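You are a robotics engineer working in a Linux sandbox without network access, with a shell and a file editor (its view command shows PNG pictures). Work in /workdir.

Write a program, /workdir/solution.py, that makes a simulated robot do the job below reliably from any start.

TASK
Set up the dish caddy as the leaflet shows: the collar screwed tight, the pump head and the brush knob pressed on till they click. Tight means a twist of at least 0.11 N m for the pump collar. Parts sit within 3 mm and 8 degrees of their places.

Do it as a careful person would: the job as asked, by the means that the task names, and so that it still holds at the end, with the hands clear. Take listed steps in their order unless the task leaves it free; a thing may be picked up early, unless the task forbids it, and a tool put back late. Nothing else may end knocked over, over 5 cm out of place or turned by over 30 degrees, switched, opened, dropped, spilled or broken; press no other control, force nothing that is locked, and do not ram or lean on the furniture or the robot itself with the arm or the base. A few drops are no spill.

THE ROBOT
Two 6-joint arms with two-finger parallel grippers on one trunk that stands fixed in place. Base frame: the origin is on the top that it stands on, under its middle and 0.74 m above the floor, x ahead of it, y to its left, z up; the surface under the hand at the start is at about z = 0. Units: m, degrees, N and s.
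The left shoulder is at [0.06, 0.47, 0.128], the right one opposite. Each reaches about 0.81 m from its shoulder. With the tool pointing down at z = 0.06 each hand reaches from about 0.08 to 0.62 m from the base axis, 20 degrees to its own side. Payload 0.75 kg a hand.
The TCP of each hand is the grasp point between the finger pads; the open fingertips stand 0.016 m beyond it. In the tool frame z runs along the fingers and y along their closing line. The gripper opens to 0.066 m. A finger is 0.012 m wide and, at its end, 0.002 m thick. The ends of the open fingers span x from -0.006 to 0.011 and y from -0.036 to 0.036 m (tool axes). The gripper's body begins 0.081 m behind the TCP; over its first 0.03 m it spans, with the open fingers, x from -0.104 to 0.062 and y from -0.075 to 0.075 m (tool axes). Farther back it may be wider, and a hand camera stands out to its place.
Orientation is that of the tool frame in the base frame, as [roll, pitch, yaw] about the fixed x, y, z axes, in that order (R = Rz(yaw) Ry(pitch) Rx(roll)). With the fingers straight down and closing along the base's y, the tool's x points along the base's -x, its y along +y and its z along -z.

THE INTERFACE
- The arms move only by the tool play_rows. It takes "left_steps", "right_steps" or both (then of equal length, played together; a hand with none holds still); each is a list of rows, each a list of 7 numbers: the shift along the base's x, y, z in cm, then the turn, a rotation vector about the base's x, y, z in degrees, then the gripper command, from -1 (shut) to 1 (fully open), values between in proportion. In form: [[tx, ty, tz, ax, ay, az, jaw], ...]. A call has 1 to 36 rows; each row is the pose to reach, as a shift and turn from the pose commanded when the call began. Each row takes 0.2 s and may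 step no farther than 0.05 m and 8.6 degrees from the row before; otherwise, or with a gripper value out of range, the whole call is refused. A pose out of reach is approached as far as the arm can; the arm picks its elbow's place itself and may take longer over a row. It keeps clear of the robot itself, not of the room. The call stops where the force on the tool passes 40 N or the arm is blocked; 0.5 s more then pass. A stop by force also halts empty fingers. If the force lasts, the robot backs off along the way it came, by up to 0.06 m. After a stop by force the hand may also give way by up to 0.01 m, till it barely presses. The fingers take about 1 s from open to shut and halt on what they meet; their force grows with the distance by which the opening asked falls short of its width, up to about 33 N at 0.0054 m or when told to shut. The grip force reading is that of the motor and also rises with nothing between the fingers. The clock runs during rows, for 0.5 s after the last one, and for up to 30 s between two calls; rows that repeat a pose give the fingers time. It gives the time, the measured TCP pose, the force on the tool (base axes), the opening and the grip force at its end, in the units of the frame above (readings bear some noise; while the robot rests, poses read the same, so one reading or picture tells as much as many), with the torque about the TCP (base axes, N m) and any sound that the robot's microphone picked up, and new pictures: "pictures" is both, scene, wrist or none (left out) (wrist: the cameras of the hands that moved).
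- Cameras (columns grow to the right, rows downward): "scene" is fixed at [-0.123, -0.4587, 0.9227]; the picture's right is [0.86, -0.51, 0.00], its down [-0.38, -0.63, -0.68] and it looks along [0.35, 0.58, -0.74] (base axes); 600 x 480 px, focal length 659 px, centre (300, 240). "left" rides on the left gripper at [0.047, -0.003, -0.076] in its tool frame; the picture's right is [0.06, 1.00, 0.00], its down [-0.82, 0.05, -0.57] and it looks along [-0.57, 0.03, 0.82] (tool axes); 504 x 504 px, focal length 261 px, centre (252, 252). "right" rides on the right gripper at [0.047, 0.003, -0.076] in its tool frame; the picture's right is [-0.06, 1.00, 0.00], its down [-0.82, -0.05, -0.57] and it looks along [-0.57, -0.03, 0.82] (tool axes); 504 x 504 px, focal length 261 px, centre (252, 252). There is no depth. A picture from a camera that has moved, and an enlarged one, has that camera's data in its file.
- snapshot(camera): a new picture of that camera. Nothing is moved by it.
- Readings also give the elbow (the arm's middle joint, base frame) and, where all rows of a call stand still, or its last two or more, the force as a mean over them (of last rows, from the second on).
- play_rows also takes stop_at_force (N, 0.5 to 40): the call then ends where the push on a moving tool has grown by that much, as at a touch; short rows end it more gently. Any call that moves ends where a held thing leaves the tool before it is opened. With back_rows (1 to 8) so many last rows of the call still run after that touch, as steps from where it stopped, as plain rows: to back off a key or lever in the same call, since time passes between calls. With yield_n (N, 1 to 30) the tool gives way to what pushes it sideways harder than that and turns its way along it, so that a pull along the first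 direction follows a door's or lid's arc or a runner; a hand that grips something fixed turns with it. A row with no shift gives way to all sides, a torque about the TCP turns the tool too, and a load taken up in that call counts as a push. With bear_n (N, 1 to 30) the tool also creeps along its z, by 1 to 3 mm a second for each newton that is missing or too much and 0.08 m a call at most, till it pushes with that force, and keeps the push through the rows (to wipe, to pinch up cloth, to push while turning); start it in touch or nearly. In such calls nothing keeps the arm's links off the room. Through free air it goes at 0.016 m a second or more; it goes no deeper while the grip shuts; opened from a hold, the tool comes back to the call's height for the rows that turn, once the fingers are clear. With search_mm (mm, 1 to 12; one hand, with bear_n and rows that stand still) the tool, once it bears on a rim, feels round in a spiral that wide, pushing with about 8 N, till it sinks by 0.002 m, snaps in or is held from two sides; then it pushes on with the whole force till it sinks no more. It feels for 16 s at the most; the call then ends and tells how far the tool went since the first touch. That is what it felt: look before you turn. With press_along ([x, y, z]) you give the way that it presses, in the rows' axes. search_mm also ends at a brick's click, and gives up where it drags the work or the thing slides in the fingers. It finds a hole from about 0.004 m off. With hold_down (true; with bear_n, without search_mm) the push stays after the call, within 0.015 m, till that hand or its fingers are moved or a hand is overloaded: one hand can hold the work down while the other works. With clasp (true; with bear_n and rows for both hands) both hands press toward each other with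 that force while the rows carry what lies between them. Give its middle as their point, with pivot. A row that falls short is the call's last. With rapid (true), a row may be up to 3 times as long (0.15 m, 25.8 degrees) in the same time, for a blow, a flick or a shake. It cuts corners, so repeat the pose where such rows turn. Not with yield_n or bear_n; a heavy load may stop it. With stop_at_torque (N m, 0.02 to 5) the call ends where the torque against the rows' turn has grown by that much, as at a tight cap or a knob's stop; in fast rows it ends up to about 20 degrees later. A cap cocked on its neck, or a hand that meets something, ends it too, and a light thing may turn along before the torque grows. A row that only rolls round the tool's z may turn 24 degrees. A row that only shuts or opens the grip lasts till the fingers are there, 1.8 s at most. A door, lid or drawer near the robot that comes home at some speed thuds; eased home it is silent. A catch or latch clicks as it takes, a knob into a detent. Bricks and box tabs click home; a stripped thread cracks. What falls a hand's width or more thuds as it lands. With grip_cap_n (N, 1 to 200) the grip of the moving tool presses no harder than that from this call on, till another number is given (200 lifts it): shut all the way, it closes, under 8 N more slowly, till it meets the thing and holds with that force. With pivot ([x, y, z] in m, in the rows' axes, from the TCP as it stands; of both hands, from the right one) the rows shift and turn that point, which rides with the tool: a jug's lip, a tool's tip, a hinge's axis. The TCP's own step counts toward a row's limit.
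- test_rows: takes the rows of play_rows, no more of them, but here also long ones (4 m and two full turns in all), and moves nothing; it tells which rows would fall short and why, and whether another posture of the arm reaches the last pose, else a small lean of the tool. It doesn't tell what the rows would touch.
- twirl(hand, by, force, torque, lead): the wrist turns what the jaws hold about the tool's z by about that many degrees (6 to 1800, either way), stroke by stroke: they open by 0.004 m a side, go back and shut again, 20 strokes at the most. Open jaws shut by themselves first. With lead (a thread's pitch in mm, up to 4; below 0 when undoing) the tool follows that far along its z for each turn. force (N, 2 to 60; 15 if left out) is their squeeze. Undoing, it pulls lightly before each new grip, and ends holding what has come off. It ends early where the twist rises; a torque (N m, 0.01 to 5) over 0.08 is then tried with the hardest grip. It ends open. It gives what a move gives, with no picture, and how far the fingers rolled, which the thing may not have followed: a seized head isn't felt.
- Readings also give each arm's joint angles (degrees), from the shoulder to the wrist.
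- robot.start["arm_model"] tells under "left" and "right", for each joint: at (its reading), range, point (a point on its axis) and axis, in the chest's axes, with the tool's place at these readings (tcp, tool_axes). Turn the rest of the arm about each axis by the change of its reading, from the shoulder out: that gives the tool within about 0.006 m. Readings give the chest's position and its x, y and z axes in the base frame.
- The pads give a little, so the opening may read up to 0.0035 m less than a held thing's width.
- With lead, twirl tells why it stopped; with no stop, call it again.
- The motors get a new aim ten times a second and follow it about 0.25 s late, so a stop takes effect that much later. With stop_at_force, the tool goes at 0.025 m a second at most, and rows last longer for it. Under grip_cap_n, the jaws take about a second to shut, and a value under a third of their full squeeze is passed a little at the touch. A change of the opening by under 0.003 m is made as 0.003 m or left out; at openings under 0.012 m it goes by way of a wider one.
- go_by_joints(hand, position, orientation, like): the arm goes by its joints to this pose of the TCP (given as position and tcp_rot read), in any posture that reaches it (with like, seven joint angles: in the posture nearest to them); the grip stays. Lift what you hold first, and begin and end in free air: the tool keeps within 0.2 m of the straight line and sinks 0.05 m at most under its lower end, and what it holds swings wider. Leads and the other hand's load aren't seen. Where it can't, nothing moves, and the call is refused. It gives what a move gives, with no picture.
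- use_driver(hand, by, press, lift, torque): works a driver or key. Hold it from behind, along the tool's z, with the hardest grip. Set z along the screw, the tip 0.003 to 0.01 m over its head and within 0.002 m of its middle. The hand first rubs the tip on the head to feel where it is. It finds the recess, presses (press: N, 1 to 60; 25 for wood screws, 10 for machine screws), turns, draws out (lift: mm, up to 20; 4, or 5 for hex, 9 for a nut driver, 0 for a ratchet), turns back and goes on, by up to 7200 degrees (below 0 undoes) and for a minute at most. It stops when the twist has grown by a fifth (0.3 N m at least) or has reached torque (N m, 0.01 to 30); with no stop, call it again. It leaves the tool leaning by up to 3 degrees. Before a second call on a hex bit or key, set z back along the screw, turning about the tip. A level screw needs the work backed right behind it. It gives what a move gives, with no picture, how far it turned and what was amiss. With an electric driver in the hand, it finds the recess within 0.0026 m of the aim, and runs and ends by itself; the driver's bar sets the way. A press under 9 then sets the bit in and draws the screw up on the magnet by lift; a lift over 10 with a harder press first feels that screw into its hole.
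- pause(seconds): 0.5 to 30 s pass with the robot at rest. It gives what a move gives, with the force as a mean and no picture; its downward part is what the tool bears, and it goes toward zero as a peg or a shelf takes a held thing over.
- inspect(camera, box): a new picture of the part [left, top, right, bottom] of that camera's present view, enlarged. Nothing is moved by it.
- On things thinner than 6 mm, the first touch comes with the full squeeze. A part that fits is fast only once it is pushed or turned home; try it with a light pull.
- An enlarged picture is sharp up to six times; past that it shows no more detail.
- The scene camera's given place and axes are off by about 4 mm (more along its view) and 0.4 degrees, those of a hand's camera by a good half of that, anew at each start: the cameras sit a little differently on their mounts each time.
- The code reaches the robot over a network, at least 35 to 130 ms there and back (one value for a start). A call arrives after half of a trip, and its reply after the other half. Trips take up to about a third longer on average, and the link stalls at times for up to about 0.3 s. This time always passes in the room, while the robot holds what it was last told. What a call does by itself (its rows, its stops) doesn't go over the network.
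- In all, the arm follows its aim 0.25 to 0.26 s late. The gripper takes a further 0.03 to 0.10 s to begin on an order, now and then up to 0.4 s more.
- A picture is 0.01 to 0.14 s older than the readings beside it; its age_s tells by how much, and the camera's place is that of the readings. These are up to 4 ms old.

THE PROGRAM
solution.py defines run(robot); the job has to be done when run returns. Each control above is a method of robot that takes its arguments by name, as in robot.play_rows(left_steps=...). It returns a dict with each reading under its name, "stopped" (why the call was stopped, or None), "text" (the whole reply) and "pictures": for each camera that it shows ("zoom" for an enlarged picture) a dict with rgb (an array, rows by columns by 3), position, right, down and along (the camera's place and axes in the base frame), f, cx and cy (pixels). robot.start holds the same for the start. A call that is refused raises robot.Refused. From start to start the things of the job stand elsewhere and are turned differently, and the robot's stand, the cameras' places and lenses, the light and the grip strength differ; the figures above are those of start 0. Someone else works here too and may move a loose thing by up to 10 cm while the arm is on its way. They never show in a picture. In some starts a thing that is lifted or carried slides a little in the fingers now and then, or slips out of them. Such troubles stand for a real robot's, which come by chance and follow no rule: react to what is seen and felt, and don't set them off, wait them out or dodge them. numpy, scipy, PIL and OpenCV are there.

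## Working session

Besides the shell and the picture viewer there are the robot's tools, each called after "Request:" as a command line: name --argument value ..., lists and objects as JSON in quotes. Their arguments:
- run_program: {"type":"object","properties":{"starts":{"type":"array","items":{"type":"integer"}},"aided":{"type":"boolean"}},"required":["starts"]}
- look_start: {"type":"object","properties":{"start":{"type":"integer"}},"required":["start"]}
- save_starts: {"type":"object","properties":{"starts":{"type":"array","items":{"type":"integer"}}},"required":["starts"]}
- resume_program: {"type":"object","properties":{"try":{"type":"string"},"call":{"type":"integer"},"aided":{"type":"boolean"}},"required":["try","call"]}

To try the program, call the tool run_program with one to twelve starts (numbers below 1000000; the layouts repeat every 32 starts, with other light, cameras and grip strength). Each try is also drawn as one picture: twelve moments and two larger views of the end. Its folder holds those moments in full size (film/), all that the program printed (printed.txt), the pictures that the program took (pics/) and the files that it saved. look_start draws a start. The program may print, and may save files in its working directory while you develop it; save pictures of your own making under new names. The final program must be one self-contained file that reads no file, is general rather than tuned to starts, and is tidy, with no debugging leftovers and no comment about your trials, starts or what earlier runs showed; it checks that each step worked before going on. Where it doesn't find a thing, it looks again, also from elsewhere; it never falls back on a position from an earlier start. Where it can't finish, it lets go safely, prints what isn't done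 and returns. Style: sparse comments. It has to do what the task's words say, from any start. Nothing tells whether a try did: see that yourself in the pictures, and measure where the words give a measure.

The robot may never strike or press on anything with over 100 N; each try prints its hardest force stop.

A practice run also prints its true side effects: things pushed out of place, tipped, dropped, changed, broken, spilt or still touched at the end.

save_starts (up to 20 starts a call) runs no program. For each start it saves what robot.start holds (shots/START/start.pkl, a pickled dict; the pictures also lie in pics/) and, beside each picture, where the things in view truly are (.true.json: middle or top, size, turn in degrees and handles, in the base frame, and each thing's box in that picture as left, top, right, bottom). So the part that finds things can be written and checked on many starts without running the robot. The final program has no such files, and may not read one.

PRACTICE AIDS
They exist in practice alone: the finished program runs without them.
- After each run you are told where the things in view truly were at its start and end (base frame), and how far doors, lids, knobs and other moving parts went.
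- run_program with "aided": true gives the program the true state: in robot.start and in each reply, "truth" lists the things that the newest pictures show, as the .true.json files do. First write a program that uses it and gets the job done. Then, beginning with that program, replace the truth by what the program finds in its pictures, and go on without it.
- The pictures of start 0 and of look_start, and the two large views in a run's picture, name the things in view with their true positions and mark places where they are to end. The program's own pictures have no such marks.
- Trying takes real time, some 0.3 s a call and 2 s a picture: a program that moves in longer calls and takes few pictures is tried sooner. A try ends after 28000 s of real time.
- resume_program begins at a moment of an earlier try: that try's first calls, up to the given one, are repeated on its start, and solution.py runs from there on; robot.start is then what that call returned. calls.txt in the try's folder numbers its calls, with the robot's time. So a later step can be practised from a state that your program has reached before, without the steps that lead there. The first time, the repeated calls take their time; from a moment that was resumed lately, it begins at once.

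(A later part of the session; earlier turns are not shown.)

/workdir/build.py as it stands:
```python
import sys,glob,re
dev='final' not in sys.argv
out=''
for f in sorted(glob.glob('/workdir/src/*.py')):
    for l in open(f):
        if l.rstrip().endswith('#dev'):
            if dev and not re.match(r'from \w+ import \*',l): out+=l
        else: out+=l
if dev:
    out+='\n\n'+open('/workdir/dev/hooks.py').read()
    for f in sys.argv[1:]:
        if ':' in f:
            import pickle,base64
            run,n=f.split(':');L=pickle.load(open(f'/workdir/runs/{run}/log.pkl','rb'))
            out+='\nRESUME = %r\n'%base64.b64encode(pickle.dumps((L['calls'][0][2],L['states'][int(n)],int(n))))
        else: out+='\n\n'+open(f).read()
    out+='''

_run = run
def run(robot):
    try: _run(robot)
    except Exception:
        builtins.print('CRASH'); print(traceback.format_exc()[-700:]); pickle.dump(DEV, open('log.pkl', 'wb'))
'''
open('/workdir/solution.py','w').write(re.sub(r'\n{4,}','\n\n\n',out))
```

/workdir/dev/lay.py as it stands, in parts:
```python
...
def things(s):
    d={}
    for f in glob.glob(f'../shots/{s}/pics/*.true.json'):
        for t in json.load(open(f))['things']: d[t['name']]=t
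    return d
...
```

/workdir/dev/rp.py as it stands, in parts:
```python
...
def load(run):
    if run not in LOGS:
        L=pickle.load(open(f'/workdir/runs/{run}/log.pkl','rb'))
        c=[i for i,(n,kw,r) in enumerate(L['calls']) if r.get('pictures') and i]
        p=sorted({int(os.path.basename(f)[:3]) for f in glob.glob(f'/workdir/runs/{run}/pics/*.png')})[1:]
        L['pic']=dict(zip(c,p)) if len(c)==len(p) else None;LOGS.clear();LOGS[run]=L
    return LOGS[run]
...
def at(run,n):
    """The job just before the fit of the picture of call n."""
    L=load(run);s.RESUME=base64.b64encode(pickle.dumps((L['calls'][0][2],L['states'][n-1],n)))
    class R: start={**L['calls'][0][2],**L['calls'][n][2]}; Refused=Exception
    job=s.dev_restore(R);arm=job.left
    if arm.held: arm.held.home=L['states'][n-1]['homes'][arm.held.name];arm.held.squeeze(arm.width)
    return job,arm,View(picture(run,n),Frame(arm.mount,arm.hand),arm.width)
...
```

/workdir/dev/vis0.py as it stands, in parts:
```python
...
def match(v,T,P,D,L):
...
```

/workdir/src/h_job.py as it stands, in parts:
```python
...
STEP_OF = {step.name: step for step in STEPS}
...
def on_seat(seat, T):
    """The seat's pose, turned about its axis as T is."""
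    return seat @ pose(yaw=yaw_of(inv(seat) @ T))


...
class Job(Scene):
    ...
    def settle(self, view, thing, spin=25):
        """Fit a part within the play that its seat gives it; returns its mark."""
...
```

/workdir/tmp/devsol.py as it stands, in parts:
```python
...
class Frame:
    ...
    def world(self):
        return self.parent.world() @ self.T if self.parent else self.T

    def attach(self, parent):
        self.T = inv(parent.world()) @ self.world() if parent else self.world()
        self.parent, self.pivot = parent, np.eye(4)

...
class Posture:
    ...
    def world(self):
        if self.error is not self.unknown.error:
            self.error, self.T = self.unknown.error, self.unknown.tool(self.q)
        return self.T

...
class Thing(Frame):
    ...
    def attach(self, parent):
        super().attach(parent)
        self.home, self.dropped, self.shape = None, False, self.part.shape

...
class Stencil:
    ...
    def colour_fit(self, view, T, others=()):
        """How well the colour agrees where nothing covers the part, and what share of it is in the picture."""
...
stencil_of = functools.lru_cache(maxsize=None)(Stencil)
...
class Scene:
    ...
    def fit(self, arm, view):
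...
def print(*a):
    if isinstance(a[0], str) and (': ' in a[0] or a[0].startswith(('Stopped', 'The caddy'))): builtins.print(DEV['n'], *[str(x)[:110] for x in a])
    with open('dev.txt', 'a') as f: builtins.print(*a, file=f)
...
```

```bash
cd /workdir && cat src/e_detect.py; cat dev/rp.py; cat src/c_vision.py
```

```text
from d_parts import *  #dev


# --------------------------------------------------------------- detection

ABOVE = np.array([0, 0, 10.0])


class Stencil:
    """The outline and the footprint of a part, seen from straight above."""

    def __init__(self, part):
        self.part, self.reach, shape = part, part.shape.radius, part.shape
        self.cell = 3 * MM if part.name == "caddy" else 1.5 * MM
        edges = shape.edges(ABOVE)
        x, y, z, dx, dy, _, weights = edges[~shape.hides(edges[:, :3], ABOVE)].T
        self.points, self.angles = np.c_[x, y], np.arctan2(dx, -dy)
        self.weights = weights * np.exp(-((z - part.face) / 0.008) ** 2) * np.hypot(dx, dy)
        cells = grid((0, 0), (self.reach, self.reach), self.cell, -MM).reshape(-1, 3)
        self.footprint = cells[shape.hides(cells, ABOVE), :2]
        count = int(2 * np.pi * self.reach / (3 * self.cell) / part.symmetry) if part.symmetry else 1
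        self.yaws = np.arange(count) * 2 * np.pi / count / max(part.symmetry, 1)

    def kernel(self, points, values, yaw):
        half = int(self.reach / self.cell) + 2
        x, y = np.round(points @ pose(yaw=yaw)[:2, :2].T / self.cell).astype(int).T + half
        kernel = np.zeros((2 * half + 1, 2 * half + 1), np.float32)
        np.add.at(kernel, (y, x), values)
        return kernel

    def search(self, view, centre, half):
        """The poses in this patch of the table where the part fits best."""
        cells = grid(centre, np.add(half, self.reach), self.cell, self.part.face)
        pixels = view.pixels(cells)
        seen = view.shows(pixels) & (np.linalg.norm(cells - view.camera.world()[:3, 3], axis=2) < view.range)
        likeness = (self.part.likeness(view.colours(pixels)) * seen).astype(np.float32)
        likely = cv2.blur(likeness, (7, 7)) > 0.4
        if not likely.any():
            return []
        border = int(2 * self.reach / self.cell)
        window = tuple(slice(max(k.min() - border, 0), k.max() + border) for k in np.nonzero(likely))
        cells, pixels, seen, likeness = cells[window], pixels[window], seen[window], likeness[window]
        fields = edge_directions(view.sample(pixels), seen)
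        best, best_yaw = np.zeros(seen.shape, np.float32), np.zeros(seen.shape)
        for yaw in self.yaws:
            angles = 2 * (self.angles + yaw)
            outline = sum(correlate(field, self.kernel(self.points, self.weights * wave(angles), yaw))
                          for field, wave in zip(fields, (np.cos, np.sin))) / self.weights.sum()
            score = outline * correlate(likeness, self.kernel(self.footprint, 1 / len(self.footprint), yaw))
            best_yaw[score > best] = yaw
            best = np.maximum(best, score)
        best *= np.all(np.abs(cells[..., :2] - centre) <= half, axis=2)
        peaks = np.argwhere((best == ndimage.maximum_filter(best, 9)) & (best > max(0.04, 0.4 * best.max())))
        peaks = sorted(map(tuple, peaks), key=lambda k: -best[k])[:3]
        return [pose((*cells[k][:2], 0), yaw=best_yaw[k]) for k in peaks]

    def colour_fit(self, view, T, others=()):
        """How well the colour agrees where nothing covers the part, and what share of it is in the picture."""
        cells = self.footprint[::len(self.footprint) // 150 + 1]
        points = apply(T, np.c_[cells, np.full(len(cells), self.part.face)])
        pixels = view.pixels(points)
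        seen = view.shows(pixels)
        likeness = self.part.likeness(view.colours(pixels[None])[0])
        free = seen & uncovered(points, view.camera.world()[:3, 3], others)
        return likeness[free].sum() / max(free.sum(), seen.sum() / 3, 1), seen.mean()


def correlate(image, kernel):
    return cv2.filter2D(image, -1, kernel, borderType=cv2.BORDER_CONSTANT)


def edge_directions(image, seen):
    """Cosine and sine of twice the gradient's direction, fading out on faint edges."""
    dx, dy = (cv2.Sobel(image, -1, *order) / 8 for order in ((1, 0), (0, 1)))
    xx, yy, xy = (dx * dx).sum(axis=2), (dy * dy).sum(axis=2), (dx * dy).sum(axis=2)
    scale = cv2.erode(seen.astype(np.float32), np.ones((3, 3))) / (xx + yy + 80)
    return [cv2.GaussianBlur(field * scale, (0, 0), 0.7) for field in (xx - yy, 2 * xy)]


def edge_field(view):
    """The picture's edge directions as complex numbers, spread out over some pixels."""
    cos, sin = (cv2.GaussianBlur(field, (0, 0), 1.5) for field in edge_directions(view.image, view.clear))
    return cos + 1j * sin


def outline_scores(view, field, edges, poses):
    """How well these edge samples follow the picture's edge directions, at each of many poses."""
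    T = np.swapaxes(inv(view.camera.world()) @ poses, 1, 2)
    pixels, beyond = (view.project((edges[:, :3] + edges[:, 3:6] * step) @ T[:, :3, :3] + T[:, 3:, :3])
                      for step in (0, 1e-4))
    x, y = np.moveaxis(np.clip(pixels + 0.5, 0, np.array(field.shape[::-1]) - 1).astype(int), -1, 0)
    along = unit(beyond - pixels) @ (1, -1j)
    return -(field[y, x] * along ** 2).real @ edges[:, 6] / np.sqrt(edges[:, 6].sum() + 1)


stencil_of = functools.lru_cache(maxsize=None)(Stencil)


def judge(view, thing, others):
    """Fit a supposed thing to the picture; returns how well it agrees and how much of it shows."""
    stencil = stencil_of(thing.part)
    seen = stencil.colour_fit(view, thing.world())[1]
    if seen < 0.3:
        return 0.0, 0.0
    edges = visible_edges(view, thing, others)
    if len(edges) < 12:
        return 0.0, 0.0
    size = view.f * 0.004 / np.linalg.norm(thing.world()[:3, 3] - view.camera.world()[:3, 3])
    matches = refine([(view, thing, edges)], {thing: (thing.T, spread(4, 2, 0.5, 6))},
                     (size + 1.5, size / 2 + 1.5, 2))
    return mark_of(matches) * np.sqrt(stencil.colour_fit(view, thing.world(), others)[0]), seen
import sys,builtins,pickle,json,glob,base64,os;sys.path.insert(0,'/workdir/tmp')
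import devsol as s
from devsol import *
os.chdir('/workdir/tmp')
s.print=lambda *a:None
LOGS={}
def load(run):
    if run not in LOGS:
        L=pickle.load(open(f'/workdir/runs/{run}/log.pkl','rb'))
        c=[i for i,(n,kw,r) in enumerate(L['calls']) if r.get('pictures') and i]
        p=sorted({int(os.path.basename(f)[:3]) for f in glob.glob(f'/workdir/runs/{run}/pics/*.png')})[1:]
        L['pic']=dict(zip(c,p)) if len(c)==len(p) else None;LOGS.clear();LOGS[run]=L
    return LOGS[run]
def picture(run,n,side='left'):
    L=load(run);p=dict(L['calls'][n][2]['pictures'][side]);p['rgb']=cv2.imread(f"/workdir/runs/{run}/pics/{L['pic'][n]:03d}_{side}.png")[...,::-1].copy();return p
def at(run,n):
    """The job just before the fit of the picture of call n."""
    L=load(run);s.RESUME=base64.b64encode(pickle.dumps((L['calls'][0][2],L['states'][n-1],n)))
    class R: start={**L['calls'][0][2],**L['calls'][n][2]}; Refused=Exception
    job=s.dev_restore(R);arm=job.left
    if arm.held: arm.held.home=L['states'][n-1]['homes'][arm.held.name];arm.held.squeeze(arm.width)
    return job,arm,View(picture(run,n),Frame(arm.mount,arm.hand),arm.width)
def draw(view,job,things,k=2):
    im=cv2.resize(view.rgb[...,::-1],None,fx=k,fy=k,interpolation=cv2.INTER_CUBIC)
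    for t in things:
        e=visible_edges(view,t,job.things.values())
        for x,y in (view.pixels(apply(t.world(),e[:,:3]))+.5)*k-.5: cv2.circle(im,(int(round(x)),int(round(y))),1,(0,0,255),-1)
    return im
from a_geometry import *  #dev


# ------------------------------------------------------------------ vision

FINGER_OUTLINE = np.array([[15.0, 15.4, -15], [8.7, 1.6, 16.5], [8.7, 0, 16.5],
                           [-1.2, 0, 16.6], [-21.9, 5.8, -40]]) * MM
FINGER_BULK = np.array([[-1.2, 0, 16.6], [8.7, 0, 16.5], [8.7, 1.7, 16.5], [-1.2, 1.7, 16.6],
                        [-23, 5.5, -42], [22, 5.5, -42], [20, 27, -42], [-23, 27, -42],
                        [-22, 5.5, -65], [26, 5.5, -52], [26, 34, -42], [26, 90, -52]]) * MM


def grid(centre, half, cell, z):
    x, y = (c + np.arange(-round(h / cell), round(h / cell) + 1) * cell for c, h in zip(centre, half))
    return np.stack(np.meshgrid(x, y, [z]), axis=-1)[:, :, 0]


class View:
    """A picture and the frame of its camera."""

    def __init__(self, picture, camera, opening=None):
        self.rgb, self.f, self.camera = picture["rgb"], picture["f"], camera
        self.centre = np.array([picture["cx"], picture["cy"]]) - 0.5
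        self.image = cv2.GaussianBlur(self.rgb.astype(np.float32), (0, 0), 0.6)
        self.opening, self.range = opening, 1.6 if opening is None else 0.62
        self.clear = np.ones(self.rgb.shape[:2], np.uint8)
        if opening is not None:
            self.mask_fingers()
        self.grey = self.table_grey()
        self.glare = cv2.erode(self.image.min(axis=2), np.ones((5, 5))) > 232

    def mask_fingers(self):
        self.clear[:] = 1
        for side in (1, -1):
            corners = (FINGER_BULK + (0, self.opening / 2, 0)) * (1, side, 1)
            pixels = self.project(apply(inv(self.camera.T), corners))
            cv2.fillConvexPoly(self.clear, cv2.convexHull(np.round(pixels).astype(np.int32)), 0)
        margin = 2 * int(1.5 + self.f / 260) + 1
        self.clear = cv2.erode(self.clear, np.ones((margin, margin), np.uint8))

    def project(self, points):
        return points[..., :2] / np.maximum(points[..., 2:], 1e-3) * self.f + self.centre

    def pixels(self, points):
        return self.project(apply(inv(self.camera.world()), points))

    def shows(self, pixels):
        h, w = self.clear.shape
        x, y = np.moveaxis(np.round(np.clip(pixels, 0, (w - 1, h - 1))).astype(int), -1, 0)
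        return (x > 2) & (y > 2) & (x < w - 3) & (y < h - 3) & (self.clear[y, x] > 0)

    def dazzled(self, pixels):
        return self.glare[tuple(np.round(pixels).astype(int).T[::-1])]

    def sample(self, pixels):
        pixels = pixels.astype(np.float32)
        return cv2.remap(self.image, pixels[..., 0], pixels[..., 1], cv2.INTER_CUBIC,
                         borderMode=cv2.BORDER_REPLICATE)

    def colours(self, pixels):
        """Chroma and log brightness, taken against the grey of the table."""
        colour = np.maximum(self.sample(pixels) + 4, 1) / (self.grey + 4)
        total = colour.sum(axis=-1, keepdims=True)
        return np.concatenate([-np.diff(colour, axis=-1) / total, np.log(total / 3)], axis=-1)

    def table_grey(self):
        pixels = self.pixels(grid((0.22, 0.2), (0.24, 0.36), 0.008, 0.0)).reshape(-1, 2)
        colour = self.sample(pixels[None])[0][self.shows(pixels)]
        colour = colour[(np.ptp(colour, axis=1) < 0.2 * colour.max(axis=1)) & (colour.max(axis=1) > 70)]
        return np.median(colour, axis=0) if len(colour) > 20 else np.array([150.0, 148, 140])

    def normals(self, T, edges):
        pixels = self.project(apply(T, edges[:, :3]))
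        along = unit(self.project(apply(T, edges[:, :3] + edges[:, 3:6] * 1e-4)) - pixels)
        return pixels, np.c_[along[:, 1], -along[:, 0]]

    def slopes(self, pixels, normal, offsets):
        """The change of colour across each edge sample, at these offsets along its normal."""
        line = pixels[:, None] + normal[:, None] * offsets[None, :, None]
        along = np.c_[-normal[:, 1], normal[:, 0]][:, None]
        profile = sum(self.sample(line + k * along) for k in (-1.2, 0, 1.2)) / 3
        return profile[:, 2:] - profile[:, :-2], profile[:, 1:-1]


def peak(strength, score, offsets):
    """Place and height of the best local maximum in each row."""
    is_peak = (strength[:, 1:-1] >= strength[:, :-2]) & (strength[:, 1:-1] > strength[:, 2:])
    score = score[:, 1:-1] * is_peak
    k, rows = score.argmax(axis=1) + 1, np.arange(len(score))
    a, b, c = strength[rows, k - 1], strength[rows, k], strength[rows, k + 1]
    place = offsets[k] + np.clip(0.25 * (a - c) / np.minimum(a - 2 * b + c, -1e-6), -0.25, 0.25)
    return place, b * (score.max(axis=1) > 0)


class Match:
    """Edge samples of a frame, each with the line in the picture that it should lie on."""

    def __init__(self, view, frame, edges, targets, normal, weight):
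        self.view, self.frame, self.points, self.possible = view, frame, edges[:, :3], edges[:, 6].sum()
        self.targets, self.normal, self.weight = targets, normal, weight

    def residuals(self):
        in_camera = apply(inv(self.view.camera.world()) @ self.frame.world(), self.points)
        return np.sum((self.view.project(in_camera) - self.targets) * self.normal, axis=1), in_camera

    def linearise(self, columns, size):
        error, p = self.residuals()
        slope = np.c_[self.normal, -np.sum(self.normal * p[:, :2], axis=1) / p[:, 2]] * self.view.f / p[:, 2:]
        J = np.zeros((len(error), size))
        for sign, frame in ((1, self.frame), (-1, self.view.camera)):
            for link in frame.chain():
                if link.unknown in columns:
                    T = inv(link.world()) @ self.view.camera.world()
                    push = slope @ T[:3, :3].T
                    J[:, columns[link.unknown]] += sign * np.c_[push, np.cross(apply(T, p), push)] @ link.sensitivity()
        return error, J

    def support(self):
        """The weight of the samples that lie on an edge in the picture."""
        return np.sum(self.weight * np.exp(-(self.residuals()[0] / 0.8) ** 2))


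def mark_of(matches):
    """The share of the expected edges that the pictures bear out."""
    return sum(match.support() for match in matches) / (sum(match.possible for match in matches) or 1.0)


def uncovered(points, eye, things):
    free = np.ones(len(points), bool)
    for thing in things:
        local = inv(thing.world())
        free[free] = ~thing.shape.hides(apply(local, points[free]), apply(local, eye))
    return free


def visible_edges(view, thing, others):
    T, eye = thing.world(), view.camera.world()[:3, 3]
    edges = thing.shape.edges(apply(inv(T), eye))
    in_camera = apply(inv(view.camera.world()) @ T, edges[:, :3])
    edges = edges[view.shows(view.project(in_camera)) & (in_camera[:, 2] > 0.02)]
    return edges[uncovered(apply(T, edges[:, :3]), eye, dict.fromkeys([thing, *others]))]


def match_edges(view, frame, edges, reach):
    pixels, normal = view.normals(inv(view.camera.world()) @ frame.world(), edges)
    offsets = np.arange(-np.ceil(reach) - 1, np.ceil(reach) + 1.01, 0.5)
    strength = np.linalg.norm(view.slopes(pixels, normal, offsets)[0], axis=2)
    offsets = offsets[1:-1]
    place, height = peak(strength, np.sqrt(strength) * np.exp(-(offsets / reach) ** 2), offsets)
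    targets = pixels + normal * place[:, None]
    weight = edges[:, 6] * np.clip((height - 2) / 10, 0, 1) * view.shows(targets)
    return Match(view, frame, edges, targets, normal, weight)


def solve(matches, priors, scale, rounds=2):
    """Correct the unknowns, each given with its prior mean and spread, so that the matches agree."""
    stiffness = np.concatenate([sigma for _, sigma in priors.values()]) ** -2.0
    ends = np.cumsum([0] + [len(sigma) for _, sigma in priors.values()])
    columns = {unknown: slice(a, b) for unknown, a, b in zip(priors, ends, ends[1:])}
    for _ in range(rounds):
        H = np.diag(stiffness)
        b = stiffness * np.concatenate([unknown.deviation(mean) for unknown, (mean, _) in priors.items()])
        for match in matches:
            error, J = match.linearise(columns, len(b))
            weight = match.weight / (1 + (error / scale) ** 2) ** 2
            H += J.T @ (J * weight[:, None])
            b += J.T @ (weight * error)
        step = np.linalg.solve(H, -b)
        for unknown, column in columns.items():
            unknown.correct(step[column])


def refine(sightings, priors, reaches):
    """Fit edges given as (view, frame, samples), narrowing the search step by step."""
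    for reach in reaches:
        matches = [match_edges(view, frame, edges, reach) for view, frame, edges in sightings]
        solve(matches, priors, reach / 2)
    return matches


def placement(picture):
    axes = np.array([picture["right"], picture["down"], picture["along"]]).T
    return pose(picture["position"], Rotation.from_matrix(axes).as_matrix())


def finger_edges(opening):
    """The fingers' outline, directed so that the normals point off the fingers."""
    edges = []
    for side in (1, -1):
        a, b, _, _, e = corners = (FINGER_OUTLINE + (0, opening / 2, 0)) * (1, side, 1)
        for start, end, n in ((b, a, 14), (corners[3], corners[2], 6), (e, corners[3], 20)):
            edges.append(segment(start + (end - start) * 0.06, end - (end - start) * 0.06, n)
                         * [1, 1, 1, side, side, side, 1])
    return np.vstack(edges)


def find_mount(pictures, nominal):
    """Where the camera sits on the hand, from the fingers in (picture, opening) pairs."""
    hand = Frame(np.eye(4))
    camera = Frame(nominal, hand)
    views = [(View(picture, camera), finger_edges(opening)) for picture, opening in pictures]
    for reach in (16, 10, 6, 3, 2, 2):
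        matches = []
        for view, edges in views:
            pixels, normal = view.normals(inv(camera.T), edges)
            offsets = np.arange(-reach - 1, reach + 1.01, 0.5)
            slope, colour = view.slopes(pixels, normal, offsets)
            rise = slope.mean(axis=2) * (colour.mean(axis=2) - slope.mean(axis=2) / 2 < 120)
            place, height = peak(rise, np.maximum(rise, 0), offsets[1:-1])
            matches.append(Match(view, hand, edges, pixels + normal * place[:, None], normal,
                                 np.clip(height / 25, 0, 1) ** 2))
        solve(matches, {camera: (nominal, spread(4, 4, 0.45, 0.45))}, max(0.5, reach * 0.3), 3)
    return camera.T
```

```bash
cd /workdir && cat src/d_parts.py | sed -n 1,137p; grep -n "sits?\|misfit\|slide\|rests at\|basket:\|sponge:\|perch" runs/054_start394/dev.txt | tail -40; cat runs/054_start394/printed.txt | tail; cat dev/x_aside.py
```

```text
from c_vision import *  #dev


# ------------------------------------------------------------------- parts

def well(at, floor, top, *section):
    return Loft(ring(floor, *section, edge=0), ring(top, *section), ring(top + 5, *section, edge=0),
                at=(at, 0), hole=True)


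def sponge_shape(width):
    section = 0.12 * width, width / 2, 33
    return Shape(Loft(ring(1.5, *section, 0.5), ring(72.4 - 0.1 * width, *section)))


SHAPES = {
    "caddy": Shape(Loft(ring(0, 11, 97.7, 46.8, 0), ring(34, 10.4, 97.7, 46.8), sides=0),
                   well(-64, 6, 34, 4.5, 25.5, 25.5), well(4, 20, 34, 27.5), well(68, 6, 34, 3.4, 19.5, 38.5),
                   step=3),
    "bottle": Shape(Loft(ring(1.5, 4.8, 24.8, 24.8, 0.5), ring(86.7, 4.8, 24.8, 24.8)),
                    Loft(ring(86.7, 12.3, edge=0.3), ring(102.8, 12.3)), well(0, 20, 102.8, 8.3), step=3),
    "holder": Shape(Loft(ring(0, 22, edge=0.5), ring(45.9, 22)), well(0, 8, 45.9, 4.5)),
    "pump": Shape(Loft(ring(0, 2.9, edge=0), ring(64, 2.9, edge=0), ring(70.5, 7.7, edge=0.5), ring(91, 7.7, edge=0)),
                  Loft(ring(91, 12.3, edge=0), ring(92.2, 12.3)),
                  Loft(ring(92.2, 6, edge=0), ring(110.3, 6, edge=0.5)),
                  Loft(ring(110.3, 4, edge=0), ring(120, 4, edge=0.5))),
    "collar": Shape(Loft(ring(0, 16.1, edge=0.7), ring(15.7, 16.1)), well(0, -1, 15.7, 6.2)),
    "head": Shape(Loft(ring(0, 10.5, edge=0.5), ring(17.5, 10.4)),
                  Loft(ring(13.2, 1, 4, 13.5, 0.3), ring(15.8, 1, 4, 13.5), at=(0, -21.6)), step=1.5),
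    "cup": Shape(Loft(ring(1.5, 27, edge=0.5), ring(25.8, 27)), well(0, 3, 25.8, 23.6)),
    "brush": Shape(Loft(ring(0, 20, edge=0), ring(23.5, 20, edge=0), sides=0),
                   Loft(ring(23.5, 22), ring(34.4, 22), ring(36.5, 20.2, edge=0)),
                   Loft(ring(36.5, 6, edge=0.5), ring(45.3, 6, edge=0.5))),
    "knob": Shape(Loft(ring(1.5, 16.8, edge=0.7), ring(18.2, 16.8, edge=0), ring(25.7, 14.2))),
    "basket": Shape(Loft(ring(1.5, 3, 18.9, 37.9, 0.5), ring(45.9, 3, 18.9, 37.9)), well(0, 3, 45.9, 1, 16.9, 35.9)),
    "sponge": sponge_shape(27.6),
}


def bored(name, radius, depth):
    bore = Loft(ring(-5, radius, edge=0), ring(0, radius, edge=1.5), ring(depth, radius, edge=0), hole=True)
    return Shape(*SHAPES[name].lofts, bore, step=1.5)


UNDERSIDES = {
    **SHAPES, "collar": bored("collar", 13, 13), "knob": bored("knob", 6, 11),
    "brush": Shape(Loft(ring(0, 21, edge=0.3), ring(23.5, 20, edge=0), sides=0.5), *SHAPES["brush"].lofts[1:]),
    "basket": Shape(SHAPES["basket"].lofts[0], well(0, 8, 45.9, 1, 16.9, 35.9)),
}


class Part:
    """What a part looks like from above.

    face is the height of its top outline in mm, tint its red-green and green-blue
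    chroma, shade its log brightness against the table with the spread of that, and
    symmetry how many times it repeats in a full turn (0 for a round one).
    """

    def __init__(self, name, face, tint, shade, symmetry):
        self.name, self.shape, self.face = name, SHAPES[name], face * MM
        self.tint, self.shade, self.symmetry = np.array(tint), shade, symmetry
        self.better, self.poses = None, [self]

    def fall(self, tilt, spin, point, width, face, symmetry=1, tint=None):
        """Add the pose that this one tips into about its y axis, once spun about z.

        Gripped at that point, across that width, the part can be tipped back.
        """
        fallen = copy.copy(self)
        rotation = turn((0, tilt * DEG, 0)) @ turn((0, 0, spin * DEG)) @ self.shape.rest[:3, :3]
        fallen.shape = Tumbled(UNDERSIDES[self.name], rotation, np.array(point) * MM)
        fallen.face, fallen.symmetry, fallen.better = face * MM, symmetry, self
        fallen.middle, fallen.width = apply(fallen.shape.rest, np.array(point) * MM)[2] / MM, width
        fallen.tint = np.array(tint or self.tint)
        self.poses.append(fallen)
        return fallen

    def likeness(self, colours):
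        size = np.linalg.norm(self.tint)
        along = self.tint / size
        off = colours[..., :2] - self.tint
        chi = ((off @ along / (0.014 + 0.25 * size)) ** 2 + (off @ (-along[1], along[0]) / (0.016 + 0.1 * size)) ** 2
               + ((colours[..., 2] - self.shade[0]) / self.shade[1]) ** 2)
        return (1 + chi / 4) ** -2


PARTS = {part.name: part for part in (
    Part("caddy", 34, (-0.055, -0.027), (-0.1, 0.6), 1),
    Part("bottle", 86.7, (0.21, 0.11), (-0.5, 0.5), 4),
    Part("holder", 45.9, (0.085, 0.115), (-0.12, 0.4), 0),
    Part("pump", 92.2, (-0.001, -0.006), (0.2, 0.3), 0),
    Part("collar", 15.7, (-0.002, -0.016), (-0.95, 0.4), 0),
    Part("head", 17, (-0.003, -0.016), (0.3, 0.3), 1),
    Part("cup", 25.8, (-0.003, -0.007), (0.05, 0.5), 0),
    Part("brush", 34.4, (0.067, 0.119), (0.0, 0.35), 0),
    Part("knob", 24, (-0.2, 0.107), (-0.22, 0.4), 0),
    Part("basket", 45.9, (-0.004, -0.013), (-0.15, 0.6), 2),
    Part("sponge", 69.6, (0.183, 0.2), (-0.18, 0.35), 2),
)}

PARTS["bottle"].fall(90, 0, (0, 0, 50), 50, 48)
PARTS["pump"].poses.clear()  # it stands only in its holder
PARTS["pump"].fall(84, 0, (0, 0, 101), 12, 10)
PARTS["collar"].fall(90, 0, (0, 0, 8), 32.5, 18).fall(90, 0, (0, 0, 8), 32.5, 15.7, 0)
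PARTS["cup"].fall(90, 0, (0, 0, 13), 54, 30).fall(90, 0, (0, 0, 13), 54, 24.3, 0)
PARTS["brush"].fall(89, 0, (0, 0, 29), 44, 25, tint=(0.028, 0.08)).fall(58, 0, (0, 0, 29), 44, 30)
PARTS["knob"].fall(90, 0, (0, 0, 11), 34, 19).fall(90, 0, (0, 0, 11), 34, 24.2, 0)
PARTS["basket"].fall(90, 90, (0, 0, 30), 38, 75).fall(90, 90, (15, 0, 23), 46, 37.8)
PARTS["basket"].poses[1].fall(90, 0, (0, 0, 30), 38, 44.4, 2)

IN_HOLDER = pose((0, 0, 8 * MM))


class Thing(Frame):
    """A part at its place; home is the pose that a seat or a hand holds it in."""

    def __init__(self, part, T, parent=None):
        super().__init__(T, parent)
        self.name, self.part, self.shape = part.name, part, part.shape
        self.home, self.dropped = T if parent else None, False

    def attach(self, parent):
        super().attach(parent)
        self.home, self.dropped, self.shape = None, False, self.part.shape

    def fall(self):
        self.attach(None)
        self.T, self.dropped = levelled(self.T), True

    def grip(self, T, pad):
        self.T = self.home = T
        self.pivot = inv(T) @ pose(pad)

    def squeeze(self, width):
        if self.name == "sponge":
            self.shape = sponge_shape(max(width / MM - 0.4, 7))
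471:637 look basket:0.04 sponge:0.38 [-0.2 -0.1 -0.   0.  -0.   0. ] 
472:637 slide 39 47 [-0.  0. -0.  0. -0. -0.]
473:642 look sponge:0.43 [ 0. -0. -0.  0. -0.  0.] 
479:647 look sponge:0.35 [ 0.  0.  0.  0. -0.  0.] 
480:647 slide 35 43 [-0.  0. -0.  0. -0. -0.]
481:647 rests at 1.3 0.8
484:652 look sponge:0.16 [ 0.2 -0.4 -0.5 -0.1 -0.   0. ] 
487:652 look sponge:0.89 [ 0.   0.   0.3  0.  -0.   0. ] 
489:654 look sponge:0.92 [ 0.  -0.   0.6  0.  -0.  -0. ] 
491:661 look sponge:0.84 [-0.  0.  0.  0.  0. -0.] 
493:664 look caddy:0.48 cup:0.70 basket:0.16 collar:0.51 knob:0.86 bottle:0.86 brush:0.75 sponge:0.37 [-0.1  0.   0.8  0.  -0.   0. ] held err [ 9.   4.2 -4.6] tilt 3.5/21
494:664 slide 37 48 [-1.   0.2 -3.3 -0.2 -0.1  3.1]
495:669 look caddy:0.58 cup:0.63 basket:0.04 knob:0.85 bottle:0.88 brush:0.85 sponge:0.22 [ 0.1 -0.   0.8  0.1  0.  -0. ] held err [11.9  7.3 -9.4] tilt 0.3/39
497:674 look caddy:0.54 cup:0.64 basket:0.05 knob:0.84 brush:0.85 sponge:0.22 [-0.  -0.   0.8  0.  -0.   0. ] held err [12.6  6.5 -9.5] tilt 0.4/39
499:679 look caddy:0.53 cup:0.62 basket:0.05 knob:0.86 brush:0.80 sponge:0.19 [-0.1  0.   0.7  0.1 -0.   0. ] held err [13.1  7.1 -9.2] tilt 0.3/39
505:684 look caddy:0.52 cup:0.57 basket:0.08 knob:0.83 brush:0.72 sponge:0.18 [-0.  -0.1  0.3  0.1 -0.   0. ] held err [ 13.6   6.3 -13.5] tilt 0.9/49
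506:684 slide 18 39 [-2.7 -0.6  8.4  1.  -0.2 -0.7]
507:684 rests at 38.3 29.9
508:690 look caddy:0.51 cup:0.65 basket:0.15 knob:0.88 bottle:0.73 brush:0.83 sponge:0.26 [-0.1  0.   0.9  0.  -0.   0. ] held err [ 16.2   7.8 -11.9] tilt 0.8/38
510:694 look caddy:0.47 cup:0.66 basket:0.21 knob:0.86 bottle:0.75 brush:0.85 sponge:0.20 [-0.1 -0.   1.2  0.1 -0.1  0. ] held err [ 16.1   7.6 -11.4] tilt 0.3/35
516:699 look caddy:0.42 cup:0.62 basket:0.15 knob:0.80 brush:0.86 sponge:0.17 [ 0.  -0.   0.7  0.2 -0.1  0. ] held err [ 17.6   8.3 -17.1] tilt 0.6/48
517:699 slide 12 37 [ 1.6 -0.1 16.3  1.1  0.7 -1.1]
518:699 rests at 30.4 14.6
519:705 look caddy:0.49 cup:0.73 basket:0.31 collar:0.49 knob:0.88 bottle:0.76 brush:0.83 sponge:0.30 [-0.1 -0.1  0.8  0.1 -0.   0. ] held err [ 11.    8.2 -22.1] tilt 0.4/26
521:710 look caddy:0.53 cup:0.71 basket:0.27 collar:0.48 knob:0.84 bottle:0.76 brush:0.77 sponge:0.29 [-0.  -0.   0.8  0.  -0.  -0. ] held err [ 10.7   7.9 -22.2] tilt 0.6/26
530:718 look caddy:0.43 cup:0.70 basket:0.21 knob:0.76 brush:0.82 sponge:0.31 [-0.1 -0.   1.   0.2 -0.   0. ] held err [ 15.8   8.3 -31.3] tilt 1.2/46
531:718 slide 32 40 [ 0.  0. -0. -0. -0.  0.]
532:718 rests at 14.9 14.7
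533:723 look caddy:0.40 cup:0.67 basket:0.16 knob:0.80 bottle:0.94 brush:0.84 sponge:0.31 [-0.1 -0.   1.   0.2 -0.1  0. ] held err [ 16.4   8.7 -30.7] tilt 0.6/44
535:728 look caddy:0.39 cup:0.66 basket:0.13 knob:0.77 bottle:0.92 brush:0.77 sponge:0.29 [-0.  -0.   1.1  0.2 -0.1  0. ] held err [ 16.7   9.2 -31.4] tilt 0.3/44
537:733 look caddy:0.38 cup:0.67 basket:0.16 knob:0.83 bottle:0.92 brush:0.81 sponge:0.31 [-0.  -0.1  1.2  0.2 -0.1  0. ] held err [ 17.3   8.6 -31. ] tilt 0.8/45
539:738 look caddy:0.41 cup:0.68 basket:0.17 knob:0.80 brush:0.82 sponge:0.32 [-0.  -0.1  0.9  0.1 -0.   0. ] held err [ 17.3   8.6 -31.3] tilt 0.6/45
542:742 look caddy:0.71 cup:0.68 basket:0.27 collar:0.72 knob:0.87 bottle:0.76 brush:0.82 sponge:0.37 [-0.  -0.2 -0.   0.  -0.1 -0. ] 
543:742 sits? sponge 46 40 7 [-0.4 -1.3 -0.  -1.7  0.1 -1.8]
544:744 look caddy:0.83 cup:0.73 basket:0.48 collar:0.73 knob:0.86 bottle:0.57 brush:0.82 sponge:0.52 [ 0.  -0.1 -0.   0.1  0.   0. ] 
545:744 misfit sponge 84 true 2693
547:746 look caddy:0.60 cup:0.65 basket:0.15 knob:0.86 bottle:0.49 brush:0.88 sponge:0.22 [-0.1  0.1  0.3  0.1  0.   0. ] 
549:sponge: the grip missed it
550:755 look caddy:0.82 cup:0.71 basket:0.42 knob:0.89 brush:0.81 sponge:0.45 [0.  0.  0.  0.1 0.2 0. ] 
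551:755 misfit sponge 26 true 2693
bottle 17c 15N t0 | pump 18c 22N t0 | collar 17c 24N t0 | head 18c 14N t0 | cup 18c 20N t0 | brush 18c 20N t0 | knob 15c 15N t0 | basket 19c 28N t0 | sponge 23c 13N t0 | 633 sponge: it has slid in the fingers
751 sponge: the grip missed it
def run(robot):
    global LEANS
    robot = dev_wrap(robot); job = Job(robot); DEV_JOB.append(job); arm = job.left
    usual = LEANS
    try:
        job.survey(SURVEY)
        rng = np.random.default_rng(int(1e4 * job.things['caddy'].T[0, 3]))
        for step in STEPS:
            thing = job.things[step.name]
            try:
                job.park(job.right); arm.clicked = False
                if step.name != 'pump':
                    LEANS = np.array([-30, -24, 24, 30]) * DEG if step.name not in ('collar', 'head', 'sponge') else np.array([-18, 18]) * DEG
                    seat = Seat(levelled(thing.world()))
                else: seat = job.seat(step)
                if np.isfinite(job.plan(arm, step, seat).cost):
                    spin = job.pick(arm, step, seat); LEANS = usual
                    with contextlib.suppress(Trouble):
                        job.go(arm, job.over(arm, job.seat(step), step.gates[0] + 0.07), 0.05)
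                    n = DEV['n']; job.let_go(arm, step)
                    top = max(np.linalg.norm(c[2]['left_force']) for c in DEV['calls'][n:])
                    arm.play([arm.aim], pictures='both'); t = dev_truth(arm.reply).get(step.name)
                    builtins.print(step.name, f"{DEV['n'] - n}c {top:.0f}N", t and f"t{t['tilt']}", end=' | ')
            except Trouble as e:
                builtins.print(step.name, 'harness', e, end=' | '); LEANS = usual; job.let_go(arm, step)
            LEANS = usual
            job.carry_out(job.do, step); job.done.append(step.name)
    except Trouble as e: builtins.print('Stopped', e)
    job.park(arm); dev_save(job)
```

```bash
cd /workdir && for r in runs/049_* runs/050_* runs/04[5-8]_*; do grep -h "sits?" $r/dev.txt 2>/dev/null | sed "s|^|$(basename $r) |"; done | awk '{print}' | grep -E "basket|sponge" | cut -c1-140 | head -130
```

```text
045_start333 430 sits? basket 90 90 0 [ 0.1  0.2  0.1 -0.3 -0.   0. ]
045_start333 463 sits? sponge 87 83 1 [-0.3  0.3  0.2  0.1  0.1 -0.1]
045_start338 341 sits? basket 88 88 0 [-0.1  0.2  0.1 -0.1 -0.   0.1]
045_start338 375 sits? sponge 67 51 3 [ 0.7 -0.1  0.  -0.4 -0.1  0.1]
047_start321 447 sits? basket 90 90 0 [-0.2 -0.1  0.2  0.3 -0.3 -0.5]
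```

```bash
cd /workdir && ls -d runs/*/ | wc -l; ls runs/*/dev.txt | wc -l; ls runs/*/log.pkl | wc -l; for n in bottle pump collar head cup brush knob basket sponge; do echo -n "$n: "; grep -h "sits? $n" runs/0[3-5]*/dev.txt | awk '{print $4}' | sort -n | tr '\n' ' '; echo; done; grep -h "sits? basket" runs/054_start394/dev.txt; ls runs/*/log.pkl | sed 's|runs/||; s|/log.pkl||' | tr '\n' ' '
```

```text
240
135
143
bottle: 62 63 64 64 64 65 66 67 67 68 69 69 69 69 71 71 72 72 73 73 73 73 73 73 74 74 74 74 74 75 75 75 76 76 76 77 77 77 77 77 78 78 78 79 79 79 80 80 80 80 81 82 82 82 82 85 
pump: 47 49 54 55 55 57 58 58 58 58 61 61 62 63 64 64 65 66 66 67 68 69 69 70 70 70 71 71 71 71 72 72 72 72 73 74 74 74 75 75 75 76 76 77 77 78 78 78 79 79 81 83 
collar: 47 64 64 67 67 67 67 68 68 69 69 69 69 70 70 71 71 72 72 72 72 72 72 72 73 73 73 73 73 74 74 74 74 74 75 75 75 75 75 75 75 76 76 76 76 76 76 77 77 77 77 77 77 77 77 77 77 77 77 78 78 78 78 78 78 78 78 78 78 79 79 79 79 79 79 79 79 79 79 80 80 80 80 80 80 80 80 80 81 81 81 82 83 83 83 84 84 85 86 86 86 86 87 88 
head: 50 53 57 58 60 60 61 61 62 62 64 64 64 65 65 66 66 66 67 67 68 68 68 68 68 69 69 70 70 70 70 71 71 71 71 71 72 72 72 72 73 73 74 74 75 75 78 78 78 79 79 80 
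cup: 74 76 76 77 77 77 77 78 78 78 79 79 80 80 80 80 81 81 81 82 82 82 82 83 83 83 83 83 83 83 84 84 84 84 84 84 85 85 85 85 86 86 87 87 87 87 87 87 88 88 88 88 88 90 95 
brush: 51 59 61 62 63 63 63 64 64 65 65 66 67 68 68 68 69 70 71 71 72 72 72 74 74 75 75 75 75 75 76 76 76 76 76 76 76 76 77 77 77 78 78 78 78 78 78 78 79 80 80 80 80 80 82 83 83 85 89 
knob: 52 54 57 61 62 63 64 66 66 68 69 69 70 70 71 72 72 72 73 74 74 74 75 75 75 75 76 77 77 77 78 78 79 79 79 79 79 80 81 81 81 82 82 83 83 83 83 83 83 84 84 84 84 84 84 84 86 86 87 87 88 88 90 91 
basket: 32 34 36 49 63 72 72 74 76 77 77 78 78 78 78 79 79 79 80 81 81 81 81 81 82 82 82 83 84 84 85 85 85 86 87 87 87 88 88 88 88 88 89 89 89 89 89 89 90 90 90 91 91 95 
sponge: 9 12 12 16 16 21 24 31 37 46 51 55 57 60 60 62 62 64 65 67 67 67 68 69 69 70 70 70 72 73 73 73 74 74 74 74 75 75 76 76 76 76 77 77 78 78 78 78 79 79 79 80 80 80 81 81 82 82 82 82 83 84 84 84 84 85 85 86 87 87 88 
570 sits? basket 36 43 6 [ 0.1  0.9  0.3 -0.7  0.2  0.3]
572 sits? basket 63 67 6 [-0.3  1.   0.1 -1.2 -0.1 -0.3]
004_start0 004_start32 005_start5 006_start0 006_start1 006_start13 006_start2 006_start7 007_start2 008_start2 009_start2 009_start3 010_start2 011_start2 012_start2 013_start100 013_start108 013_start128 014_start100 015_start100 015_start108 015_start128 016_start108 018_start101 018_start102 018_start103 018_start104 018_start108 018_start128 019_start103 019_start105 019_start106 019_start107 019_start109 019_start110 019_start111 019_start112 019_start113 019_start114 019_start115 019_start116 022_start1 022_start103 022_start2 022_start9 023_start103 023_start117 023_start118 023_start119 023_start120 023_start121 023_start122 023_start123 023_start124 023_start125 023_start126 023_start130 024_start117 025_start129 025_start131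 025_start132 025_start147 025_start148 025_start149 025_start151 025_start155 025_start156 025_start157 025_start158 025_start159 026_start1 026_start103 027_start106 027_start2 028_start0 028_start110 028_start13 028_start9 029_start106 029_start110 029_start13 029_start2 030_start160 030_start162 030_start163 030_start165 030_start166 030_start167 030_start168 030_start169 030_start170 030_start171 030_start173 030_start174 032_start172 032_start180 034_start172 035_start192 035_start193 035_start196 035_start198 035_start201 035_start204 035_start205 035_start206 035_start212 035_start218 035_start219 035_start220 036_start205 036_start221 036_start222 036_start223 036_start225 036_start227 036_start231 036_start234 036_start236 036_start237 036_start238 036_start244 042_start290 042_start293 042_start297 042_start299 042_start303 042_start310 045_start333 045_start338 046_start236 046_start320 046_start333 046_start338 047_start321 047_start326 047_start333 048_start321 051_start365 051_start372 054_start372 054_start384 054_start394 054_start397 
```

```bash
cd /workdir && python3 build.py && mv solution.py tmp/devsol.py && cp tmp/final_v11.py solution.py
for n in bottle collar cup basket sponge; do echo -n "$n: "; grep -h "sits? $n" runs/0[3-5]*/dev.txt | awk '$6>=5{print $4"/"$5"@"$6}' | sort -n | tr '\n' ' '; echo; done
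grep "sits? \(basket\|sponge\|collar\)" runs/0[3-5]*/dev.txt | awk '$4<62' | sed 's|runs/||; s|/dev.txt||' | cut -c1-90; cat dev/t48.py | head -40
```

```text
bottle: 
collar: 47/60@5 
cup: 
basket: 32/28@5 34/22@5 36/43@6 49/59@6 63/67@6 72/54@7 76/49@5 77/52@7 78/58@7 79/54@7 82/60@5 88/57@7 
sponge: 9/7@5 12/10@5 12/11@5 16/14@5 16/16@5 21/24@5 24/23@5 31/23@5 37/40@28 46/40@7 65/53@6 67/41@9 69/50@7 74/52@7 74/63@5 75/55@5 76/55@5 76/56@6 77/51@6 78/52@10 78/54@5 78/54@8 78/64@7 79/54@5 80/48@5 80/53@6 80/58@6 81/58@5 82/51@6 82/54@5 82/56@5 84/46@5 84/55@5 84/56@6 85/50@6 87/46@6 
030_start167:394 sits? sponge 60 39 4 [ 0.  -2.5  0.4  0.1 -0.2  0.2]
030_start174:384 sits? sponge 51 56 4 [-0.2  0.6  0.3 -0.2 -0.1  0.3]
035_start204:664 sits? sponge 12 10 5 [0. 0. 0. 0. 0. 0.]
035_start204:667 sits? sponge 16 16 5 [0. 0. 0. 0. 0. 0.]
035_start204:670 sits? sponge 16 14 5 [0. 0. 0. 0. 0. 0.]
035_start205:169 sits? collar 47 60 5 [-0.1 -0.9  0.2  1.   0.2 -0. ]
035_start205:347 sits? basket 34 22 5 [ 0.2 -0.4 -0.1  0.4  0.1 -0.4]
035_start205:349 sits? basket 32 28 5 [-0.1  0.2  0.1  0.  -0.3  0.2]
035_start205:352 sits? basket 49 59 6 [ 0.   0.3  0.1 -1.1 -0.5 -1. ]
035_start205:430 sits? sponge 24 23 5 [0. 0. 0. 0. 0. 0.]
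035_start205:432 sits? sponge 12 11 5 [0. 0. 0. 0. 0. 0.]
035_start205:435 sits? sponge 9 7 5 [0. 0. 0. 0. 0. 0.]
035_start205:481 sits? sponge 37 40 28 [-1.   0.6  0.  -0.2 -0.2 -2.1]
035_start205:483 sits? sponge 31 23 5 [-0.2 -3.9  0.  -0.2 -0.1 -0.6]
035_start205:486 sits? sponge 21 24 5 [0. 0. 0. 0. 0. 0.]
035_start206:386 sits? sponge 57 51 4 [ 1.4  0.6  0.1  0.4 -0.4 -0.3]
035_start220:389 sits? sponge 55 51 4 [ 2.4  0.2 -0.1  0.6 -1.5 -0.2]
035_start220:407 sits? sponge 60 48 3 [ 1.9  1.4 -0.1  0.7 -1.3 -0.4]
054_start394:570 sits? basket 36 43 6 [ 0.1  0.9  0.3 -0.7  0.2  0.3]
054_start394:742 sits? sponge 46 40 7 [-0.4 -1.3 -0.  -1.7  0.1 -1.8]
from rp import *
import re,random,time
cases=[]
for f in sorted(glob.glob('/workdir/runs/0[3-5]*/dev.txt')):
    run=f.split('/')[-2]
    if not os.path.exists(f[:-7]+'log.pkl') or int(run[:3])<35: continue
    lines=open(f).read().split('\n')
    for a,b in zip(lines,lines[1:]):
        m=re.match(r'(\d+) slide (\d+) (\d+) ',b);h=re.search(r'held err \[(.*?)\] tilt (\S+)/(\d+)',a)
        if m and h and a.startswith(m[1]+' '):
            e=np.array(h[1].split(),float);big=np.linalg.norm(e)>3.5 or abs(float(h[2])-int(h[3]))>5
            cases.append((run,int(m[1]),big))
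random.seed(1);sel=[c for c in cases if c[2]]+random.sample([c for c in cases if not c[2]],int(sys.argv[2]));sel.sort()
k,n_=map(int,sys.argv[3].split('/'));out={};t0=time.time()
for run,n,big in sel[k::n_]:
    L=load(run)
    if not L['pic'] or n-1 not in L['states']: continue
    job,arm,v=at(run,n)
    if not arm.held or (run=='054_start394' and n>600): continue
    job.fit(arm,v);t=arm.held;tr=dev_truth(arm.reply);notes=[];s.dev_note=lambda *a:notes.append(a)
    near=np.linalg.norm((t.world()-job.seat(STEP_OF[t.name]).world())[:2,3])<.03
    job.check_slide(arm,v,job.seat(STEP_OF[t.name]) if near else Seat(np.eye(4)))
    est=apply(t.world(),np.array([0,0,tr[t.name]['size'][2]/2]))-job.things['caddy'].world()[:3,3]
    e=(est-tr[t.name]['centre']+(*tr['caddy']['centre'][:2],0))/MM
    out[run,n]=(t.name,big,round(np.linalg.norm(e),1),round(tilt_of(t.world())/DEG-tr[t.name]['tilt']),notes[-1][1:3])
pickle.dump(out,open(f'/workdir/tmp/t48_{sys.argv[1]}_{k}.pkl','wb'));builtins.print(len(cases),len(out),round(time.time()-t0))
```

```bash
cd /workdir/dev && cat > t55.py <<'EOF'
from rp import *
import re
out={}
for f in sorted(glob.glob('/workdir/runs/0[3-5]*/dev.txt')):
    run=f.split('/')[-2]
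    if not os.path.exists(f[:-7]+'log.pkl') or int(run[:3])<35: continue
    for l in open(f):
        m=re.match(r'(\d+) sits\? (sponge) (\d+) (\d+) (\d+)',l)
        if not m: continue
        n=int(m[1]);L=load(run)
        if not L['pic'] or n-1 not in L['states']: continue
        try:
            job,arm,v=at(run,n)
        except Exception as e: continue
        t=job.things[m[2]];step=STEP_OF[t.name]
        if t.parent is not job.things[step.base]: t.attach(job.things[step.base])
        t.T=t.home=on_seat(step.seat,t.T);job.fit(arm,v);mk=job.settle(v,t)
        c,seen=stencil_of(t.part).colour_fit(v,t.world(),[])
        builtins.print(run,n,m[3],m[4],m[5],'|',round(mk*100),'colour',round(c*100),'seen',round(seen*100))
EOF
time python3 t55.py
```

```text
035_start192 402 88 64 1 | 88 colour 58 seen 100
035_start193 386 85 80 1 | 85 colour 39 seen 100
035_start196 368 74 54 3 | 74 colour 73 seen 100
035_start198 375 64 54 4 | 64 colour 74 seen 100
035_start201 367 75 74 1 | 75 colour 75 seen 100
035_start204 664 12 10 5 | 12 colour 15 seen 100
035_start204 667 16 16 5 | 16 colour 56 seen 100
035_start204 670 16 14 5 | 16 colour 22 seen 100
035_start204 761 76 56 6 | 76 colour 57 seen 100
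035_start205 430 24 23 5 | 24 colour 76 seen 85
035_start205 432 12 11 5 | 12 colour 52 seen 87
035_start205 435 9 7 5 | 9 colour 27 seen 98
035_start205 481 37 40 28 | 37 colour 81 seen 100
035_start205 483 31 23 5 | 31 colour 62 seen 100
035_start205 486 21 24 5 | 21 colour 57 seen 100
035_start206 349 70 44 4 | 70 colour 38 seen 100
035_start206 368 70 68 1 | 70 colour 38 seen 100
035_start206 386 57 51 4 | 57 colour 39 seen 100
035_start212 394 76 59 1 | 76 colour 67 seen 100
035_start218 402 77 51 6 | 77 colour 69 seen 100
035_start219 409 78 54 8 | 78 colour 70 seen 100
035_start220 389 55 51 4 | 55 colour 47 seen 100
035_start220 407 60 48 3 | 60 colour 54 seen 100
036_start205 427 72 49 4 | 72 colour 71 seen 100
036_start221 363 81 58 5 | 81 colour 73 seen 100
036_start222 362 80 53 6 | 80 colour 60 seen 100
036_start223 381 67 41 9 | 67 colour 49 seen 100
036_start225 384 80 58 6 | 80 colour 43 seen 100
036_start227 354 82 56 5 | 82 colour 70 seen 100
036_start231 422 65 53 6 | 65 colour 52 seen 100
036_start231 438 73 72 1 | 73 colour 51 seen 100
036_start231 456 69 50 7 | 69 colour 51 seen 100
036_start234 428 68 66 1 | 68 colour 66 seen 100
036_start236 411 73 63 1 | 73 colour 53 seen 100
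036_start236 431 73 65 1 | 73 colour 48 seen 100
036_start236 455 82 51 6 | 82 colour 53 seen 100
036_start236 473 79 57 1 | 79 colour 54 seen 100
036_start237 422 81 76 0 | 81 colour 70 seen 100
036_start238 362 75 55 5 | 75 colour 46 seen 100
036_start244 377 86 81 0 | 86 colour 72 seen 100
042_start290 425 84 55 5 | 84 colour 86 seen 100
042_start293 434 78 64 7 | 78 colour 63 seen 100
042_start297 454 76 55 5 | 76 colour 45 seen 100
042_start299 450 85 50 6 | 85 colour 79 seen 100
042_start303 428 87 46 6 | 87 colour 52 seen 100
042_start310 436 74 63 5 | 74 colour 49 seen 100
045_start333 463 87 83 1 | 87 colour 54 seen 100
045_start338 375 67 51 3 | 67 colour 56 seen 100
051_start365 395 84 46 5 | 84 colour 71 seen 100
051_start372 405 79 65 1 | 79 colour 70 seen 100
051_start372 432 69 55 1 | 69 colour 73 seen 100
054_start384 630 84 56 6 | 84 colour 73 seen 100
054_start394 742 46 40 7 | 46 colour 6 seen 100
054_start397 617 78 52 10 | 78 colour 75 seen 100
054_start397 639 74 52 7 | 74 colour 74 seen 100
real	0m15.942s
user	0m15.885s
sys	0m0.124s
```

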